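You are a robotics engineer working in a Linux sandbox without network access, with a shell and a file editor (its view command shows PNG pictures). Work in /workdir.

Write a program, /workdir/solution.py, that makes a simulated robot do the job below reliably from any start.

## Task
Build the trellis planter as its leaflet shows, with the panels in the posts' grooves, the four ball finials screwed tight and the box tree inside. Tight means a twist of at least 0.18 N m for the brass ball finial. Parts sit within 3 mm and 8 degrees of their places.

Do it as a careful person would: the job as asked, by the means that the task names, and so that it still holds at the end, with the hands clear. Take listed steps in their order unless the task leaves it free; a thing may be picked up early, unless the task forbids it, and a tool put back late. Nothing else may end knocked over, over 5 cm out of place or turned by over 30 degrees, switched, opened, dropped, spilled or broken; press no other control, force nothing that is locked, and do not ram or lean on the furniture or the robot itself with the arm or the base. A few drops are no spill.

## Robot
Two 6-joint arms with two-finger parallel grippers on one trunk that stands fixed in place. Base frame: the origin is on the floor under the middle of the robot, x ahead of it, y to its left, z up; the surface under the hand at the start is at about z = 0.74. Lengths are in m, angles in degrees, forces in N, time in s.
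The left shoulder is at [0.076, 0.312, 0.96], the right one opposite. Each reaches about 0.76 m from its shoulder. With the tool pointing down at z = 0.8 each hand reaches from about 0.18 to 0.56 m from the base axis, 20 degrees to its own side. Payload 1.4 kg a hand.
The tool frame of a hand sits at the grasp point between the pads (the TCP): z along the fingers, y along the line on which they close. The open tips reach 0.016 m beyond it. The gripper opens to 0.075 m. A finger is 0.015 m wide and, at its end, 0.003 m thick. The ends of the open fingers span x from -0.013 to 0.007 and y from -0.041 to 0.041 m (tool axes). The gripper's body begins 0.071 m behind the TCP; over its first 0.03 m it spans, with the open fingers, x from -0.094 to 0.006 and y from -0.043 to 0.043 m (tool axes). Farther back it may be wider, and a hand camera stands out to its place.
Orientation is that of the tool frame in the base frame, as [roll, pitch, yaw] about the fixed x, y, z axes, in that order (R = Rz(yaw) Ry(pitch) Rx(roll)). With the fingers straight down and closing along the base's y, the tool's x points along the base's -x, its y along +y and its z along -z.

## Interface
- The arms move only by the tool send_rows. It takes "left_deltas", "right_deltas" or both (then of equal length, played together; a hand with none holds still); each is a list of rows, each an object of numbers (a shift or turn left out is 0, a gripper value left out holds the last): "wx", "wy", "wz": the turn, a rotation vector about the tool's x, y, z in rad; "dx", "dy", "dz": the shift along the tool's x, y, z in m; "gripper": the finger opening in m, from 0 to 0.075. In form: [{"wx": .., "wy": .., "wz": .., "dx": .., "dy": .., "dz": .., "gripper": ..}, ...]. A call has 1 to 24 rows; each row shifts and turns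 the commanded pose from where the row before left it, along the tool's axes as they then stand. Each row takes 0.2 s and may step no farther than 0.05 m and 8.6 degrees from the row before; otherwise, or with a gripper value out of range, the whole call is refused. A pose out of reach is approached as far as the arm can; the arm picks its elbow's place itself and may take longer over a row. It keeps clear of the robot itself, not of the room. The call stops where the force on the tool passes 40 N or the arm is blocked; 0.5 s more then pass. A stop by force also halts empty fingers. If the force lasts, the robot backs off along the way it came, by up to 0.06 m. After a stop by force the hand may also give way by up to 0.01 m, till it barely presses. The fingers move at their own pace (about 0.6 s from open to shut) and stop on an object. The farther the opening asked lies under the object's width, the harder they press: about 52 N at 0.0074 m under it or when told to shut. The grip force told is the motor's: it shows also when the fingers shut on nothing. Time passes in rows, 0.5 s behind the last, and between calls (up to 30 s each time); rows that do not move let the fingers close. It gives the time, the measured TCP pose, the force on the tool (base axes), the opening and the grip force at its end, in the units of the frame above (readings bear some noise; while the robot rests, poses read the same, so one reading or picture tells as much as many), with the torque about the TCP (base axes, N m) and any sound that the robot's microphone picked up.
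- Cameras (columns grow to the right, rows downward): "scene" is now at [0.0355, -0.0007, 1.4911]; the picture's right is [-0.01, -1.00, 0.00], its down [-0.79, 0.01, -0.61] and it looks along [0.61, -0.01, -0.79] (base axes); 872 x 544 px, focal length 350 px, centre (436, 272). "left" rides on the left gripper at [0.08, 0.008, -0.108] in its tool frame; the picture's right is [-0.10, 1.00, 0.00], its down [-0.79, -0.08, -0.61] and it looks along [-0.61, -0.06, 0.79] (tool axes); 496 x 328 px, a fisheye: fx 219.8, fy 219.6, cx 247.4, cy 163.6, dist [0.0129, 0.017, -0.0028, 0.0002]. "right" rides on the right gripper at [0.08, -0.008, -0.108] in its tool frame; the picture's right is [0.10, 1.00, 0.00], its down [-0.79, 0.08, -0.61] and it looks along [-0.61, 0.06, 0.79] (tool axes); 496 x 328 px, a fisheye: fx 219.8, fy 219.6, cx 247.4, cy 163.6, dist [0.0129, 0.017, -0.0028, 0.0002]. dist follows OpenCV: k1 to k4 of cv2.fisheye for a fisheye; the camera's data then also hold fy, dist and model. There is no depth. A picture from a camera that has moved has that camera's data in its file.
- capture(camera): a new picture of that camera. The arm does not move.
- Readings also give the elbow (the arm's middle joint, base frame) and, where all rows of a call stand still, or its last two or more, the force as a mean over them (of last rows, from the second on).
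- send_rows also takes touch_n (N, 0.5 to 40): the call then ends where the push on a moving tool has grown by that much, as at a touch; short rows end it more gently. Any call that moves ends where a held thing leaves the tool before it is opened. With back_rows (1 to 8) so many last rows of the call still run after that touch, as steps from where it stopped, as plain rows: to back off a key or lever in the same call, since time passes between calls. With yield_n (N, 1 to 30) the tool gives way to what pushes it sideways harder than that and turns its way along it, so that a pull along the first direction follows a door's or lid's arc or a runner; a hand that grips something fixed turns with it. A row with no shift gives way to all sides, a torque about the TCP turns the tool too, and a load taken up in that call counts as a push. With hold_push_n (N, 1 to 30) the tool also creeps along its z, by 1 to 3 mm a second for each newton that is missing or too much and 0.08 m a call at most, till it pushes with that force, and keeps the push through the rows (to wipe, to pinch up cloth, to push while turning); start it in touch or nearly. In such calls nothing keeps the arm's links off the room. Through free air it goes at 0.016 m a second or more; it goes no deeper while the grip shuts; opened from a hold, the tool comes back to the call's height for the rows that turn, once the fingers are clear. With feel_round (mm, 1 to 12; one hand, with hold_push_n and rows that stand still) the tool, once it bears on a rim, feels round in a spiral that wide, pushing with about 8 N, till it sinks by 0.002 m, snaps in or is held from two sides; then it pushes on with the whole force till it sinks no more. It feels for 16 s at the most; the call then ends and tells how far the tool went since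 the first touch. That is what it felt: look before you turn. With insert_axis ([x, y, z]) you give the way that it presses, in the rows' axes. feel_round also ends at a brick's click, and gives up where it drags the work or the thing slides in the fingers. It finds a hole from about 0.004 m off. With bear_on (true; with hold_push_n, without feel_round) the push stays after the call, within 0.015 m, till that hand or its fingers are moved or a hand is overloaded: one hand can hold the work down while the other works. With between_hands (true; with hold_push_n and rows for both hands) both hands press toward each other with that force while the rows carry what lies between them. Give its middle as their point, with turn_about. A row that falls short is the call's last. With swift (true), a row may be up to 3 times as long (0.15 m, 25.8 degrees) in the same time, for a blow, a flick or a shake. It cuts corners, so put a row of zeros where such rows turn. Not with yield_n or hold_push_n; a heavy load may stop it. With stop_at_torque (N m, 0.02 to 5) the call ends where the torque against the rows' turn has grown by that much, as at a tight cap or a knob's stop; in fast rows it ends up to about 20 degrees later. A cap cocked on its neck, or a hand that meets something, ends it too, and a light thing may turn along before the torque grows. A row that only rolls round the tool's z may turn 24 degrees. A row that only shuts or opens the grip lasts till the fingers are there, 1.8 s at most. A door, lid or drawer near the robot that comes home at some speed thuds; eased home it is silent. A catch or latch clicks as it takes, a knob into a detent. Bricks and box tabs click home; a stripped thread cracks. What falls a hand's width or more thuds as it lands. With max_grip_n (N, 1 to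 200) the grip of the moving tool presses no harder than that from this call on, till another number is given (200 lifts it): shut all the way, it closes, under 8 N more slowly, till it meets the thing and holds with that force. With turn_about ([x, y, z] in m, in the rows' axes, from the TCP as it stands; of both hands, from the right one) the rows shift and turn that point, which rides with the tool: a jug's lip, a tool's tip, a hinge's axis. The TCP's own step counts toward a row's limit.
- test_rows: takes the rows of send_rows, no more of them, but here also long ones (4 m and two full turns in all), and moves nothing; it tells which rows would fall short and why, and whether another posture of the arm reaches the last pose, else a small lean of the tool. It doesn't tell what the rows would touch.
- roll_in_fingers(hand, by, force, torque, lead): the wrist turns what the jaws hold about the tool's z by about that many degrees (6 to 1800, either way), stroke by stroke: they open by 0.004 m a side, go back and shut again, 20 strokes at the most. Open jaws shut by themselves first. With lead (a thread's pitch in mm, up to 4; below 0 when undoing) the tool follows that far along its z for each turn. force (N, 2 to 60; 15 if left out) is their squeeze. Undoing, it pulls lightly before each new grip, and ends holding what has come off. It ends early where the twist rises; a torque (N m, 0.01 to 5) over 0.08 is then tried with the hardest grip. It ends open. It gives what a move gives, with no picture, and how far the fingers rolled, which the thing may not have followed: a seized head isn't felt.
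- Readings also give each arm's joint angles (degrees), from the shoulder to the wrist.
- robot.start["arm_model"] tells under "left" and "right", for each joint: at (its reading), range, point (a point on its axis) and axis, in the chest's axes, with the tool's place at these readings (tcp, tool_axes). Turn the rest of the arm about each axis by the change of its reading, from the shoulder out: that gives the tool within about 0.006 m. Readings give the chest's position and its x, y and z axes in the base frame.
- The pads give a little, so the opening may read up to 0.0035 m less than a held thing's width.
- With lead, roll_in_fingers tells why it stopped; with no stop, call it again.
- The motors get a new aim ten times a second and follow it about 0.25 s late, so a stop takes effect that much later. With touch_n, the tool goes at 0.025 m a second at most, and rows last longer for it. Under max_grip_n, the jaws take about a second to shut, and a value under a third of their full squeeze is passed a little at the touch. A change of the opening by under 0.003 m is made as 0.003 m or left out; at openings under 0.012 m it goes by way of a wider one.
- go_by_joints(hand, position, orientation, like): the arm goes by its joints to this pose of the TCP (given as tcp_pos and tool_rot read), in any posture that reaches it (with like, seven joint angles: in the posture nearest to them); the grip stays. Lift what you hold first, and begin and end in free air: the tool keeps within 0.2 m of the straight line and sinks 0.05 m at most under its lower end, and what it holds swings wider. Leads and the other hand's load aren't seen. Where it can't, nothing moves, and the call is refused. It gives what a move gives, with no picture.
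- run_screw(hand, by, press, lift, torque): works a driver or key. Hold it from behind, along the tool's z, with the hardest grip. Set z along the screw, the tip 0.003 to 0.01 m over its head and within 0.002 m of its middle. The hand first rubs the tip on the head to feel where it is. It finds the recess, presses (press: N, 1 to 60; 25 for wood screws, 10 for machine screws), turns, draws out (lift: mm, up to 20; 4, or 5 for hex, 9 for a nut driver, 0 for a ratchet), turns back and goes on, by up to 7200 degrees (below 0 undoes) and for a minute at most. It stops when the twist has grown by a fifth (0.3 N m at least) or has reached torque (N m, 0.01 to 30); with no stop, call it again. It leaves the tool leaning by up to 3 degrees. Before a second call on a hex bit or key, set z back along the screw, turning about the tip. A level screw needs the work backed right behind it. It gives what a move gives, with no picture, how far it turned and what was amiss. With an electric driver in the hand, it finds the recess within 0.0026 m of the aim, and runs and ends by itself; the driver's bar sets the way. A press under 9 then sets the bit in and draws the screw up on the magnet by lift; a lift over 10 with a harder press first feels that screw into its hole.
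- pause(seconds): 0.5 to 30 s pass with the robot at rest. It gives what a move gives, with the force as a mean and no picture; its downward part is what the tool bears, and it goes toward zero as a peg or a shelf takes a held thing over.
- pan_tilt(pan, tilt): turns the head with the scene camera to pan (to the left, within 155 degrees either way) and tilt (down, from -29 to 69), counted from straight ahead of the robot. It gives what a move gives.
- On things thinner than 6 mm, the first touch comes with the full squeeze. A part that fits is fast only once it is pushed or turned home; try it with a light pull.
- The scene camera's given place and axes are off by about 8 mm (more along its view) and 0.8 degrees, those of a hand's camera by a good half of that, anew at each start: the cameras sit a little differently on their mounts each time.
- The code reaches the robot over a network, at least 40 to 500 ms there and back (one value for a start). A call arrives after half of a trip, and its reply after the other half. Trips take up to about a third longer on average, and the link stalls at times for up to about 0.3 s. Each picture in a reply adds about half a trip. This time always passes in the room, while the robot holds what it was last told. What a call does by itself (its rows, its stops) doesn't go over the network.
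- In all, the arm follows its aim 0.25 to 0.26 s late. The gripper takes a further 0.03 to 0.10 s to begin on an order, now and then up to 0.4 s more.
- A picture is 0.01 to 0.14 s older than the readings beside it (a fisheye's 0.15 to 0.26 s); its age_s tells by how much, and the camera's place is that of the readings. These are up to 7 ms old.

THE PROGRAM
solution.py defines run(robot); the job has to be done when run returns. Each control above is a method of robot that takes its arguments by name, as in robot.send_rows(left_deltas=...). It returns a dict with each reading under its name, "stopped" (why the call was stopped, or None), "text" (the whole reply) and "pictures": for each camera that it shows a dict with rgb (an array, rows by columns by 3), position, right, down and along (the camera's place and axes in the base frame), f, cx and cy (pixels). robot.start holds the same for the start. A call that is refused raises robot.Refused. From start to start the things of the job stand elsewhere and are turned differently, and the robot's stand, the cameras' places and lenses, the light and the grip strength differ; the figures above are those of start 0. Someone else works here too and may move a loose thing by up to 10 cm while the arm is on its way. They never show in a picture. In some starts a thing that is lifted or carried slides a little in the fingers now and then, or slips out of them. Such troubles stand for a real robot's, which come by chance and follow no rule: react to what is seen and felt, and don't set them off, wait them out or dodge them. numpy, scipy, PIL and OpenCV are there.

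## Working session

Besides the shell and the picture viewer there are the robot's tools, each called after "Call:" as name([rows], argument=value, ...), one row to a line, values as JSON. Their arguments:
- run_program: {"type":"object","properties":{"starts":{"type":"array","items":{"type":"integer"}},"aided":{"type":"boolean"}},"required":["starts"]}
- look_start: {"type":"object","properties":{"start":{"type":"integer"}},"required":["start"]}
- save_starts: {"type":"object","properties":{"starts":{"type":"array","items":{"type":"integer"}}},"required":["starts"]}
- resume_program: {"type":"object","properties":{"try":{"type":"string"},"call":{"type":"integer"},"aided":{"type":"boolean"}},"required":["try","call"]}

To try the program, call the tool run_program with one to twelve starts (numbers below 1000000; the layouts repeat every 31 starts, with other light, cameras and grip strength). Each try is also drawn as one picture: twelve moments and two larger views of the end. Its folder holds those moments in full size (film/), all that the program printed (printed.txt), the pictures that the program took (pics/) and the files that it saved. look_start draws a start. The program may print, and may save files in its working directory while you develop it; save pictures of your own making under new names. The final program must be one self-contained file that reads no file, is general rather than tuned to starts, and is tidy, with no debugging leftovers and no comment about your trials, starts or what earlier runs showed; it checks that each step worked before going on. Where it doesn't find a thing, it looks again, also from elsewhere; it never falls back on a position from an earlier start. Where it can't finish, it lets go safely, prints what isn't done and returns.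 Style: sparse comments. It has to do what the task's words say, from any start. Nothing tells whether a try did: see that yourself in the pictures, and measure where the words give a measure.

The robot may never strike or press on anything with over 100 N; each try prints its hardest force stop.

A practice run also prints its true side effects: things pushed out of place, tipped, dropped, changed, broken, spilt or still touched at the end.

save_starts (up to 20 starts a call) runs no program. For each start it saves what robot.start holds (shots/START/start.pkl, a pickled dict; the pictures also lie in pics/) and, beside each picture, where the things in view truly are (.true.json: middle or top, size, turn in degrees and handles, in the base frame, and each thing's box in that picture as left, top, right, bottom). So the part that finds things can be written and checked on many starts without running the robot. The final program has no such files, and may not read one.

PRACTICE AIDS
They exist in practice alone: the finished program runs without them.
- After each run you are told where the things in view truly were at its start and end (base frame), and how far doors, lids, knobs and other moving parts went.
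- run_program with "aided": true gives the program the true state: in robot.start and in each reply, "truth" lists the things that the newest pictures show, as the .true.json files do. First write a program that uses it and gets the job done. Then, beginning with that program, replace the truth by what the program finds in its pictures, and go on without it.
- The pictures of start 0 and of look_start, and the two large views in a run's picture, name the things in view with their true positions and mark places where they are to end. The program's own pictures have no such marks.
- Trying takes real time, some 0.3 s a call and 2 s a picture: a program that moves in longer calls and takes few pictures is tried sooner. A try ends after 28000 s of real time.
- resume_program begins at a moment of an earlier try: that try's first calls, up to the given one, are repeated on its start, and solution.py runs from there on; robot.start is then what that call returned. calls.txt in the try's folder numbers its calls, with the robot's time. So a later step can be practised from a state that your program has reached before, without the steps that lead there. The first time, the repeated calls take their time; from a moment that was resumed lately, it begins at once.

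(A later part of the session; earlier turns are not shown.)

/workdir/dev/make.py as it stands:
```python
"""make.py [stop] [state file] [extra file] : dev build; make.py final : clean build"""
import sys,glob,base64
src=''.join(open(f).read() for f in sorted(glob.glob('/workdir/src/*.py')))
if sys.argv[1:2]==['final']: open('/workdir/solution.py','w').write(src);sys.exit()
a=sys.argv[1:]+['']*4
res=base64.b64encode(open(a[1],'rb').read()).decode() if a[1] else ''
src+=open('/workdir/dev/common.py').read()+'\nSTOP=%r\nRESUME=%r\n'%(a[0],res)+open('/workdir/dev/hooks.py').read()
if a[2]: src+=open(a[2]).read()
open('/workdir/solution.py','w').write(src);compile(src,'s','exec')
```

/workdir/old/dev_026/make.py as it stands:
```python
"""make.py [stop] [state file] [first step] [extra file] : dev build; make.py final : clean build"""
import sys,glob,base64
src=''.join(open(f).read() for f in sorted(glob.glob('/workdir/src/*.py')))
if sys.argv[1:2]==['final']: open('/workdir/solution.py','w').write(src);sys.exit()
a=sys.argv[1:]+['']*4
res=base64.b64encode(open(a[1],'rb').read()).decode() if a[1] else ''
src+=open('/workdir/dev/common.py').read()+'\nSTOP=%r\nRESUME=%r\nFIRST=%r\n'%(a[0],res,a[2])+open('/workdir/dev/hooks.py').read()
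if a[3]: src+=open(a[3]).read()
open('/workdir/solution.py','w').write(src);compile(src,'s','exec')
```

```bash
cd /workdir && cat src/f_cell.py src/e_survey.py
```

```text
# ---------------------------------------------------------------- the work cell

PARKED = {side: shift(0.25, 0.46 * sign, 0.98) @ pointing(25 * sign) for side, sign in SIGN.items()}
ON_TABLE = (doubt((1, 1, 0), (0, 0, 0.6)), 0.0), (doubt((7, 7, 0), (0, 0, 4)), 0.1)
IN_HAND = ((doubt((0.4, 0, 0.4), (0, 0.4, 0)), 0.0), (doubt((0.6, 0, 0.6), (0, 4, 0)), 0.03),
           (doubt((5, 0.5, 5), (1, 8, 1)), 0.17))
TWISTED_IN_HAND = ((doubt((6, 0.5, 6), (3, 22, 3)), 0.2),)
GRIPPED = doubt((1.2, 0.5, 1.2), (0.7, 1.3, 0.7))
SEATED = doubt((0.4, 0.4, 2), (0.2, 0.2, 2))
UNFIT, UNSEEN = 1000.0, shift(x=2.0)
MASSES = {'post': 0.025, 'panel': 0.02, 'rim': 0.08, 'finial': 0.07, 'tree': 0.21}
OPENINGS = {'post': 42 * MM, 'panel': 30 * MM, 'rim': 45 * MM, 'finial': 45 * MM, 'tree': FULL_OPENING}


def raised(pose, height):
    return shift(z=height) @ pose


def levelled(pose, z=TABLE):
    return standing(*pose[:2, 3], z, yaw_of(pose))


def bearing(side, point):
    offset = point - shoulder(side)
    return np.degrees(np.arctan2(offset[1], offset[0]))


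def at_side(arm):
    return apart(arm.pose, PARKED[arm.side])[0] < 0.05


class Thing(Frame):
    """`sure`: its pose is known. `stray`: it may have fallen. `homes`: where it came from and was to go."""

    def __init__(self, kind, parent, local):
        super().__init__(parent, local, SHAPES[kind])
        self.kind, self.sure, self.stray, self.homes = kind, parent is not None, False, []

    @property
    def skin(self):
        return apply(self.pose, self.shape.skin)


class Cell:
    """The robot and what it knows of the things on the table."""

    def __init__(self, robot):
        self.robot, self.estimate, self.things = robot, Estimate(), []
        self.arms = {side: Arm(robot, side, self.estimate) for side in SIGN}
        self.neck = Frame(None, np.eye(4))
        self.eye = self.estimate.forget(Frame(self.neck, np.eye(4)), doubt((8, 8, 11), 0.9))
        self.base, self.rack, self.rest, self.rim, self.tree = map(self.add, ('base', 'rack', 'rest', 'rim', 'tree'))
        for k, x in enumerate(RACK_ROW):
            self.add('post', self.rack, standing(x, 0, RACK_TOP, 90 * k - 90), doubt((0.5, 0.5, 0.2), (0.2, 0.2, 1)))
            self.add('panel', self.rack, standing(x, 130 * MM, 9.7 * MM, -90), doubt((0.5, 0.5, 0.3), (1, 0.2, 0.5)))
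        self.finials = [self.add('finial') for _ in range(4)]
        self.table_edge, self.focus, self.failures, self.balked, self.latest = None, None, 0, [], self.arms['left']

    def add(self, kind, parent=None, local=UNSEEN, spread=np.zeros(6)):
        self.things.append(self.estimate.forget(Thing(kind, parent, local), spread))
        return self.things[-1]

    def group(self, root):
        return [root] + [thing for thing in self.things if thing.parent is root]

    def screens(self):
        hands = [piece for arm in self.arms.values() for piece in arm.bulk]
        return [thing for thing in self.things if thing.sure and thing is not self.rest] + hands

    def cheapest(self, options):
        """The best of (cost, choice) pairs. After a failure, chance has a say, so that it tries another way."""
        options = [option for option in options if option[0] < UNFIT]
        if not options:
            raise OutOfReach('neither hand can get at it')
        chance = self.estimate.random.normal(0, 3.0 * min(self.failures, 4), len(options))
        return options[np.argmin([cost for cost, _ in options] + chance)][1]

    # -------- looking

    def picture(self, arm, kind=View):
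        return kind(self.robot.capture(camera=arm.side)['pictures'][arm.side], arm.camera)

    def calibrate(self, arm):
        """Finds where the hand's camera really sits, from its own fingers."""
        for opening in (FULL_OPENING, 30 * MM, 50 * MM):
            arm.grip(opening)
            self.estimate.find(self.picture(arm), arm.outlines, (), 0.5)

    def track(self, view, frame, bodies, cases, enough=0.93):
        """Finds bodies that ride on a frame. Each case is a spread of its moves and a toll for assuming it."""
        before, found, best = self.estimate.state(), None, 0.3 if self.failures else 0.42
        for spread, toll in cases:
            if best + toll < enough:
                self.estimate.restore(before)
                self.estimate.loosen(frame, spread)
                share = self.estimate.find(view, bodies, self.screens(), best + toll)
                if share >= best + toll:
                    found, best = self.estimate.state(), share - toll
        self.estimate.restore(found or before)
        if not found:
            raise Trouble(f'the {bodies[0].kind} is not where it was')

    def in_view(self, view, root):
        return sum(Edges(view, body, self.screens()).extent() for body in self.group(root)) > 2 * LEAST_EDGE

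    def look(self, arm, root=None, holder=None):
        """Checks on a thing that stands on the table, and on what this hand or the other one holds."""
        view, holder = self.picture(arm), holder or arm
        if root and self.in_view(view, root):
            self.track(view, root, self.group(root), ON_TABLE, 0.68)
        if arm.held and arm.held.kind == 'panel':
            # Seen edge on, a panel does not show how it has slid in the fingers.
            self.estimate.loosen(arm.palm, doubt((0, 0.2, 0), (0.2, 0, 0.2)))
            self.estimate.find(view, [arm.held], self.screens(), 0.5)
        elif holder.held:
            twisted = self.failures or holder is not arm
            self.track(view, holder.palm, [holder.held], IN_HAND + (TWISTED_IN_HAND if twisted else ()))
        return view

    # -------- moving

    def room(self, arm, pose, opening, ignore=()):
        """How far the hand, at this pose, stays from the things and the table."""
        points = np.vstack([thing.skin for thing in self.things if thing not in ignore and thing is not arm.held])
        places = [pose @ shift(y=opening / 2), pose @ shift(y=-opening / 2), pose, pose @ arm.housing.local, arm.wrist(pose)]
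        shapes = [piece.shape for piece in (*arm.bulk, arm.housing)] + [WRIST]
        least = 1.0
        for shape, place, reach, sink in zip(shapes, places, (0.14, 0.14, 0.22, 0.07, 0.15), (10 * MM, 10 * MM, 0, 0, 0)):
            near = points[np.linalg.norm(points - place[:3, 3], axis=1) < reach]
            if len(near):
                least = min(least, shape.distance(apply(inv(place), near)))
            least = min(least, apply(place, shape.skin)[:, 2].min() - TABLE + sink)
        return least

    def strain(self, arm, poses, opening=None, ignore=()):
        """A cost for tool poses that are near the limits of reach, close to other things or were blocked before."""
        margin = min(arm.margin(pose) for pose in poses)
        if margin < 2:
            return UNFIT
        cost = max(16 - margin, 0) ** 2 / 8
        cost += 30 * sum(np.all(np.less(apart(poses[0], pose), (0.02, 18))) for pose in self.balked)
        if opening is not None:
            room = min(self.room(arm, pose, opening, ignore) for pose in poses) / MM
            cost += UNFIT if room < 1 else max(14 - room, 0) ** 2 / 6
        return cost

    def grasping(self, arm, part, hold, gone, lift):
        """The strain of taking a part and lifting it. Nothing else may come between the fingers."""
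        pose = part.pose @ hold
        cost = self.strain(arm, [raised(pose, share * lift) for share in (0, 0.5, 1)], OPENINGS[part.kind], gone)
        return cost if cost < UNFIT and self.room(arm, pose, WIDTHS[part.kind], gone) > MM else UNFIT

    def hand_points(self, arm, pose):
        """Points on the hand, its wrist and its load at a tool pose."""
        pieces = [piece for piece in (*arm.bulk, arm.housing, arm.held) if piece]
        points = [apply(pose @ inv(arm.pose) @ piece.pose, piece.shape.skin) for piece in pieces]
        return np.vstack([*points, apply(arm.wrist(pose), WRIST.skin)])

    def lowest(self, arm, pose):
        return self.hand_points(arm, pose)[:, 2].min()

    def sighting(self, arm, spot, aside, lean, height, squint=0.0):
        """A tool pose, `height` above a spot, from which the camera sees it clear of the fingers."""
        tool = pointing(bearing(arm.side, spot) + aside, lean)
        eye, sight = apply(tool, arm.camera.local[:3, 3]), apply(tool, [-0.27, squint, 1])
        return shift(*spot - eye + sight * (height + eye[2]) / sight[2]) @ tool

    def overhead(self, arm, pose, floor):
        """A pose near this one, well within reach, at which the hand and its load stay above `floor`."""
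        inward, shifts = unit((shoulder(arm.side) - pose[:3, 3]) * [1, 1, 0]), np.arange(-16, 41) * 5 * MM
        easy = shift(*pose[:3, 3]) @ pointing(bearing(arm.side, pose[:3, 3]), 15)
        for share in (0.0, 0.2, 0.4, 0.7, 1.0):
            high = between(pose, easy, share)
            high = raised(high, max(floor - self.lowest(arm, high), 0))
            margins = np.array([arm.margin(shift(*inward * by) @ high) for by in shifts])
            if margins.max() > 4:
                break
        cost = np.abs(shifts) / MM + 6 * np.maximum(12 - margins, 0) + 100 * np.maximum(4 - margins, 0)
        return shift(*inward * shifts[cost.argmin()]) @ high

    def draw_out(self, arm):
        """Lifts the hand and its load straight out of the planter."""
        height = TABLE + STUD_TOP + 10 * MM - self.lowest(arm, arm.pose)
        if height > 5 * MM and np.abs(apply(inv(self.base.pose), arm.pose[:3, 3])[:2]).max() < 0.08:
            arm.rise(height, free=False)

    def fly(self, arm, goal, opening=None):
        """Rises over whatever stands on the way and moves to a place above the goal."""
        self.draw_out(arm)
        way = np.linspace(arm.pose[:2, 3], goal[:2, 3], 12)
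        points = np.vstack([thing.skin for thing in self.things if thing is not arm.held])
        near = np.linalg.norm(points[:, None, :2] - way, axis=2).min(1) < 0.1
        floor = points[near, 2].max(initial=TABLE + 0.135) + 0.025
        high, goal = self.overhead(arm, arm.pose, floor), self.overhead(arm, goal, floor)
        if apart(high, arm.pose)[0] > 8 * MM:
            arm.line(high)
        middle = forward(arm.side, (arm.joints + arm.solve(goal)[0]) / 2)
        if self.lowest(arm, middle) < floor - 0.02:
            arm.swing(self.overhead(arm, middle, floor))
        arm.swing(goal, opening=opening)
        self.latest = arm

    def other(self, arm):
        return next(other for other in self.arms.values() if other is not arm)

    def park(self, arm):
        goal = PARKED[arm.side]
        if arm.held:
            yaw = 10 * SIGN[arm.side] - heading(arm.pose)
            goal = standing(0.4, 0.42 * SIGN[arm.side], 0.98, yaw) @ pose_of(arm.pose[:3, :3], 0)
        if apart(arm.pose, goal)[0] > 0.05:
            self.fly(arm, goal)

    def clear_way(self, arm=None):
        """Parks the other hand, or both. The hand that came last leaves first; if it cannot, the other one does next time."""
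        if arm is None or not at_side(self.other(arm)):
            first, self.latest = self.latest, self.other(self.latest)
            self.park(first)
            self.park(self.other(first))

    # -------- handling

    def reach_for(self, arm, thing, hold, opening, away=0.03 * UP):
        """Brings the open fingers round a thing; `hold` is the tool's pose in its frame."""
        root = thing.parent or thing
        self.clear_way(arm)
        self.fly(arm, shift(*away + 0.03 * UP) @ thing.pose @ hold, opening)
        self.look(arm, root)
        for share in (1.0, 0.6):
            arm.line(shift(*share * away) @ thing.pose @ hold)
            self.look(arm, root)
        if arm.settle(thing.pose @ hold) > 6.5 * MM:
            self.balked.append(thing.pose @ hold)
            raise Trouble(f'the fingers do not get round the {thing.kind}')

    def attach(self, arm, part, local):
        part.homes, part.pivot = [Frame(part.parent, part.local)], np.eye(4)
        part.parent, part.local, arm.held, arm.palm.local = arm.palm, local, part, np.eye(4)
        self.estimate.forget(part, np.zeros(6))
        self.estimate.forget(arm.palm, GRIPPED)

    def take(self, arm, part, hold, errand, grasp=None):
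        """Picks a part up for an errand. Where it must be met at a slant, as `grasp`, it settles into `hold` once free."""
        meet, self.focus = hold if grasp is None else grasp, part
        away = -0.06 * (part.pose @ meet)[:3, 2] if part.kind == 'tree' else 0.03 * UP
        self.reach_for(arm, part, meet, OPENINGS[part.kind], away)
        x, _, z = step_between(arm.pose, part.pose @ meet)[:3]
        arm.grip(0, 200 if grasp is None else 6)
        if not -5 * MM < arm.gap - WIDTHS[part.kind] < 9 * MM:
            raise Trouble(f'the fingers missed the {part.kind}')
        self.attach(arm, part, shift(x, 0, z) @ inv(hold))
        arm.load, arm.errand, arm.tries = MASSES[part.kind], errand, 0
        arm.line(raised(arm.pose, 0.024), speed=0.01)
        if grasp is not None:
            arm.grip(0)
        self.look(arm)

    def detach(self, arm, target, local, spread):
        part, arm.held, arm.load, arm.errand = arm.held, None, 0.0, None
        part.parent, part.local = target, local
        self.estimate.forget(part, spread)

    def let_go(self, arm, target, seat, spread=SEATED, opening=0.0):
        """Opens the fingers and draws them clear of a tree's crown."""
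        kind = arm.held.kind
        self.detach(arm, target, seat, spread)
        arm.relax()
        arm.grip(np.clip(arm.gap + 0.016, opening, FULL_OPENING))
        if kind == 'tree':
            arm.line(arm.pose @ shift(z=-0.06))


# ---------------------------------------------------------------- finding things by colour

# Mean and spread of each colour against the table's wood: logs of red/green, blue/green and green.
TINTS = {'wood': ((0.0, 0.0, 0.0), (0.09, 0.12, 0.8)),
         'slate': ((-0.26, 0.38, -0.4), (0.09, 0.12, 0.4)),
         'green': ((-0.46, -0.08, -0.3), (0.16, 0.25, 1.0)),
         'white': ((-0.13, 0.22, 0.35), (0.1, 0.13, 0.4)),
         'board': ((0.14, -0.06, -0.2), (0.06, 0.12, 0.6)),
         'brass': ((0.18, -1.0, -0.3), (0.22, 0.35, 0.9)),
         'clay': ((0.42, -0.15, -0.7), (0.16, 0.22, 0.8))}


def table_grid(xs, ys, step):
    xs, ys = np.arange(*xs, step), np.arange(*ys, step)
    return np.stack(np.meshgrid(xs, ys, [TABLE], indexing='ij'), -1).reshape(-1, 3)


class Overview(View):
    """A picture of the table, sorted into colours."""

    def __init__(self, picture, camera):
        super().__init__(picture, camera)
        image = cv2.GaussianBlur(self.rgb, (0, 0), 0.8) + 4
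        table = self.pixels(table_grid((0.22, 0.7), (-0.45, 0.45), 0.01))
        shown = self.look_up(image, table[self.look_up(self.usable, table) > 0])
        brightness = shown.sum(1)
        wood = np.median(shown[brightness >= 0.5 * np.percentile(brightness, 75)], axis=0)
        red, green, blue = np.moveaxis(np.log(image / wood), 2, 0)
        colour = np.stack([red - green, blue - green, green], -1)
        self.tints = {name: np.exp(-0.5 * (((colour - mean) / spread) ** 2).sum(2)) * self.usable
                      for name, (mean, spread) in TINTS.items()}

    def near_edge(self):
        """The x at which the table begins in front of the robot."""
        grid = table_grid((0.1, 0.4), (-0.1, 0.1), 0.002)
        wood = self.look_up(self.tints['wood'], self.pixels(grid))
        xs = np.unique(grid[:, 0])
        return xs[np.cumsum(wood.reshape(len(xs), -1).mean(1) - 0.3).argmin()]

    def silhouette(self, thing):
        mask = np.zeros_like(self.usable)
        for corners in thing.shape.hulls:
            cv2.fillConvexPoly(mask, cv2.convexHull(self.pixels(apply(thing.pose, corners)).round().astype(np.int32)), 1)
        return mask

    def without(self, things):
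        """Fades the colours of things that are known to be there."""
        for thing in things:
            mask = cv2.dilate(self.silhouette(thing), np.ones((7, 7), np.uint8)) > 0
            for tint in thing.shape.tints:
                self.tints[tint][mask] *= 0.25
        return self

    def places(self, bodies, attitudes, grid, count):
        """The best (score, pose) pairs for the first body, with the others fixed to it."""
        paints = [(tint, apply(inv(bodies[0].pose) @ body.pose, spots), weight)
                  for body in bodies for tint, spots, weight in body.shape.paints]
        scores = np.zeros((len(attitudes), len(grid)))
        for score, attitude in zip(scores, attitudes):
            for tint, spots, weight in paints:
                pixels = self.pixels(grid[:, None] + apply(attitude, spots))
                score += weight * self.look_up(self.tints[tint], pixels).mean(1)
        best, found = scores.max(0) / sum(max(weight, 0) for _, _, weight in paints), []
        for _ in range(count):
            i = best.argmax()
            found.append((best[i], shift(*grid[i]) @ attitudes[scores[:, i].argmax()]))
            best[np.linalg.norm(grid - grid[i], axis=1) < 0.03] = -np.inf
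        return found


class Glimpse(Overview):
    """A close picture of where a part may lie, which stays good after the hand has moved on."""

    def keep(self, station, part, screens):
        station.local, self.camera = self.camera.pose, station
        self.screens = [Frame(None, screen.pose, screen.shape) for screen in screens]
        own = np.max([self.tints[tint] for tint in part.shape.tints], axis=0)
        coloured = own > 0.03 + 0.5 * np.max(list(self.tints.values()), axis=0)
        weight = np.ones(coloured.shape, np.float32)
        for screen in screens:
            if screen.shape.tints & part.shape.tints:
                weight[self.silhouette(screen) > 0] = 0.1
        self.signs = np.where(coloured, weight, -1) * self.usable
        return self

    def match(self, points, blur):
        """How well each set of points lies on colour that nothing else explains (-1 to 1), and how wide it spreads."""
        pixels = self.pixels(points)
        return self.look_up(cv2.GaussianBlur(self.signs, (0, 0), blur), pixels).mean(1), pixels.var(1).sum(1) ** 0.5

    def cover(self, part):
        return self.signs[self.silhouette(part) > 0].sum()
```

```bash
cd /workdir && cat dev/hooks.py && python dev/make.py "" "" dev/x_drop2.py && ls -la solution.py && ls runs | tail -30
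```

```text
import traceback
_G={'truth':{},'troubles':[]}
import builtins as _b, sys as _sys
_log=open('log.txt','w',buffering=1)
def log(*a): _b.print(*a,file=_log)
class _Stop(Exception): pass
class _Rec:
    def __init__(s,robot):
        s._r=robot;s.start=robot.start;s.Refused=robot.Refused;s.n=0
    def __getattr__(s,name):
        f=getattr(s._r,name)
        def call(**k):
            try: r=f(**k)
            except s.Refused as e: log('   !! REFUSED',name,e);raise
            s.n+=1
            ex=[l for l in r.get('text','').split('\n') if l and not l.startswith(('time:','stops so far','left_','right_','chest','head pan','left joints allow','right joints allow'))]
            if name!='capture' and (ex or r.get('stopped')): log('   !!',s.n,name,r.get('stopped'),ex)
            if name=='capture': _G['pic']=s.n
            if r.get('truth') is not None: _G['truth']=r['truth']
            if 'right_force' in r: _G['last']=r
            return r
        return call
def truth_of(thing,base=None):
    if not _G['truth']: return ''
    kind=thing.kind
    h={'post':.043,'panel':.0425,'rim':.005,'finial':.0165,'tree':.0975,'base':.0665}[kind]
    c=apply(thing.pose,[0,0,h]);T=[t for t in _G['truth'] if kind in t['name']]
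    if not T: return ''
    t=min(T,key=lambda t:np.linalg.norm(t['centre']-c))
    b=[t for t in _G['truth'] if t['name']=='slate base']
    if base is None or not b: return 'mine %s TRUE %s yaw %s tilt %s'%(c.round(3),t['centre'],t['yaw'],t['tilt'])
    B=standing(*b[0]['centre'][:2],TABLE+h,b[0]['yaw'])
    return 'TRUE %s yaw %.0f tilt %s'%(np.round(apply(inv(B),t['centre'])*1000,1),wrap(t['yaw']-b[0]['yaw'],90),t['tilt'])
def _dump(job,view,bodies,screens,kinds,a):
    pickle.dump(dict(after=dumps((job,view.camera,bodies,screens)),png=cv2.imencode('.png',view.rgb.astype(np.uint8))[1],focal=view.focal,centre=view.centre,dist=view.dist,truth=_G['truth'],kinds=kinds,a=a),open('look%03d.pkl'%_G['k'],'wb'))
_find=Estimate.find
def _find2(self,view,bodies,screens,least):
    if _G.get('quiet'): return _find(self,view,bodies,screens,least)
    job=_G['job'];_G['k']=_G.get('k',0)+1
    before=[inv(view.camera.pose)@b.pose for b in bodies[:1]];t0=_time.process_time()
    a=_find(self,view,bodies,screens,least)
    kinds='+'.join(sorted({getattr(b,'kind','finger') for b in bodies}))
    d=step_between(before[0]@bodies[0].pivot,inv(view.camera.pose)@bodies[0].pose@bodies[0].pivot)
    log('   look %d call %d %s %.2f moved %s %s (%.1fs)'%(_G['k'],job.robot.n,kinds,a,np.round(d[:3]*1000,1),np.round(np.degrees(d[3:]),1),_time.process_time()-t0))
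    if a>=least or _G.get('k0')!=job.robot.n: _dump(job,view,bodies,screens,kinds,a)
    _G['k0']=job.robot.n
    return a
Estimate.find=_find2
def _wrap(cls,name,before=None,after=None):
    f=getattr(cls,name)
    def g(self,*a,**k):
        if before: before(self,*a,**k)
        r=f(self,*a,**k)
        if after: after(self,r,*a,**k)
        return r
    g.__name__=name;setattr(cls,name,g)
def _note(tag,fit):
    fresh=_G.get('pic')==_G['job'].robot.n
    log(tag,np.round(fit.aside[:2]*1000,1),np.round(fit.offset*1000,1),'tilt %.1f'%tilt_of(fit.part.pose),truth_of(fit.part,fit.base) if fresh else '')
_wrap(Fitting,'__init__',after=lambda s,r,*a:_G.update(fit=s))
_wrap(Fitting,'missed',before=lambda s:_note('missed',s))
_wrap(Fitting,'lower',after=lambda s,r,h:_note('down',s))
_wrap(Builder,'check',after=lambda s,r,fit:_note('seen',fit))
_wrap(Cell,'look',after=lambda s,r,arm,*a,**k:len(a)<2 and _G.get('fit') and _G['fit'].part is arm.held and _note('seen',_G['fit']))
_wrap(Cell,'take',before=lambda s,arm,part,hold,errand,grasp=None:log('way',arm.side,part.kind,brief(part.pose),'tool',brief(part.pose@(hold if grasp is None else grasp))),after=lambda s,r,arm,*a:log('gap',arm.gap))
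_wrap(Cell,'attach',before=lambda *a:_G.update(fit=None))
_wrap(Builder,'leave',after=lambda s,r,fit,*a:log('seated',fit.part.kind,brief(inv(fit.seat)@fit.part.local),truth_of(fit.part,s.base)))
_agreement=agreement
def agreement(sets):
    a=_agreement(sets)
    if _sys._getframe(1).f_code.co_name=='<genexpr>': log('   confirmed %.2f of %.0f'%(a,sets[0].extent()))
    return a
_wrap(Builder,'pull',before=lambda s,arm,hold,legs,drift:log('pull',arm.side,brief(hold),len(legs),drift,brief(s.base.pose)))
_wrap(Arm,'roll',after=lambda s,r,*a:log('rolled',r,truth_of(_G['job'].focus,_G['job'].base)))
_wrap(Arm,'settle',after=lambda s,r,goal:log('settled',s.side,np.round(step_between(s.pose,goal)[:3]*1000,1),'q',s.joints.round()))
_wrap(Searcher,'suppose',before=lambda *a:_G.update(quiet=1),after=lambda s,r,views,part,pose,*a:(_G.update(quiet=0),log('      fit',brief(pose),'->',brief(r[2]),'%.2f merit %.1f'%(r[1],r[0]))))
_wrap(Searcher,'guess',after=lambda s,r,views,part,spot:log('   guess',centre_of(part,r[0]).round(3),'tilt %.0f score %.2f'%(tilt_of(r[0]),r[1])))
def _peered(s,r,part,spot,earlier):
    arm=s.latest
    _G['k']+=1;log('peer',_G['k'],arm.side,spot.round(3),brief(arm.pose));_dump(s,r,[part],s.screens(),'peer',0)
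_wrap(Searcher,'peer',after=_peered)
_wrap(Searcher,'interpret',after=lambda s,r,part,pose:log('FOUND',part.kind,part.parent and part.parent.kind,brief(part.pose),'tilt %.0f'%tilt_of(part.pose),truth_of(part)))
_wrap(Searcher,'stand_up',before=lambda s,part:log('STAND_UP',part.kind))
_cheapest=Cell.cheapest
def _cheapest2(self,options):
    options=list(options);log('cost %.0f of %d'%(min([o[0] for o in options],default=-1),sum(o[0]<UNFIT for o in options)));return _cheapest(self,options)
Cell.cheapest=_cheapest2
_follow=Arm.follow
_moves=[]
def _follow2(self,path,**k):
    start=self.joints;sag,fr=self.sag.copy(),self.friction.copy()
    try: return _follow(self,path,**k)
    finally: _moves.append(dict(side=self.side,start=start,path=np.array(path),end=self.joints,sag=sag,friction=fr,k=k,n=_G['job'].robot.n,held=self.held and self.held.kind,force=np.r_[_G['last'][self.side+'_force'],_G['last'][self.side+'_moment']]))
Arm.follow=_follow2
_next=Builder.next_step
def _next2(job):
    step=_next(job)
    if not step: log('== end call',job.robot.n);return
    name=getattr(step,'func',step).__name__
    if name=='pick_up': name=step.args[1].__name__
    done=len(job.group(job.base))+len(job.tight)-1
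    _G['name']='%s/%d'%(name,done)
    log('==',_G['name'],'call',job.robot.n,'t %.0f'%_G.get('last',{}).get('time',0),'real %.0f'%(_time.time()-_G['t0']))
    open('state_%04d.bin'%job.robot.n,'wb').write(dumps((job,job.robot.n)))
    if STOP in(_G['name'],name) or _G.get('stop') and _G['stop'](job,name): raise _Stop
    def logged():
        try: step()
        except Exception as e:
            _G['troubles'].append(_G['name']+': '+str(e));log('TROUBLE',_G['name'],e,'call',job.robot.n);traceback.print_exc(file=_log,limit=-4)
            log('gaps',[a.gap for a in job.arms.values()],'q',[a.joints.round() for a in job.arms.values()],'truth',[(t['name'][-8:],t['centre'],t['yaw'],t['tilt']) for t in _G['truth']])
            raise
    return logged
Builder.next_step=_next2
import warnings;warnings.simplefilter('ignore')
def scenario(job): pass
def run(robot):
    np.set_printoptions(suppress=True,linewidth=200,precision=3)
    rec=_Rec(robot);_G['t0']=_time.time()
    if RESUME: job,rec.n=loads(base64.b64decode(RESUME),rec);_G['k']=500
    else: job=Builder(rec)
    _G['job']=job
    try: scenario(job);job.build()
    except _Stop: pass
    except Exception: traceback.print_exc(file=_log);_b.print(traceback.format_exc()[-300:])
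    for a in job.arms.values(): log(a.side,'errors',a.errors.local,'friction',a.friction,'sag',a.sag)
    T=_G['troubles'];_b.print('reached',_G.get('name'),'troubles',T[:6],len(T),'cpu %.0f'%_time.process_time())
    pickle.dump(_moves,open('moves.pkl','wb'))
-rw-r--r-- 1 agent agent 114791 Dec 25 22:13 solution.py
029_start63
029_start64
029_start65
029_start66
029_start67
030_start65
031_start68
031_start69
031_start70
031_start71
031_start72
031_start73
031_start74
031_start75
031_start76
031_start77
031_start78
031_start79
032_start80
032_start81
032_start82
032_start83
032_start84
032_start85
032_start86
032_start87
032_start88
032_start89
032_start90
032_start91
```

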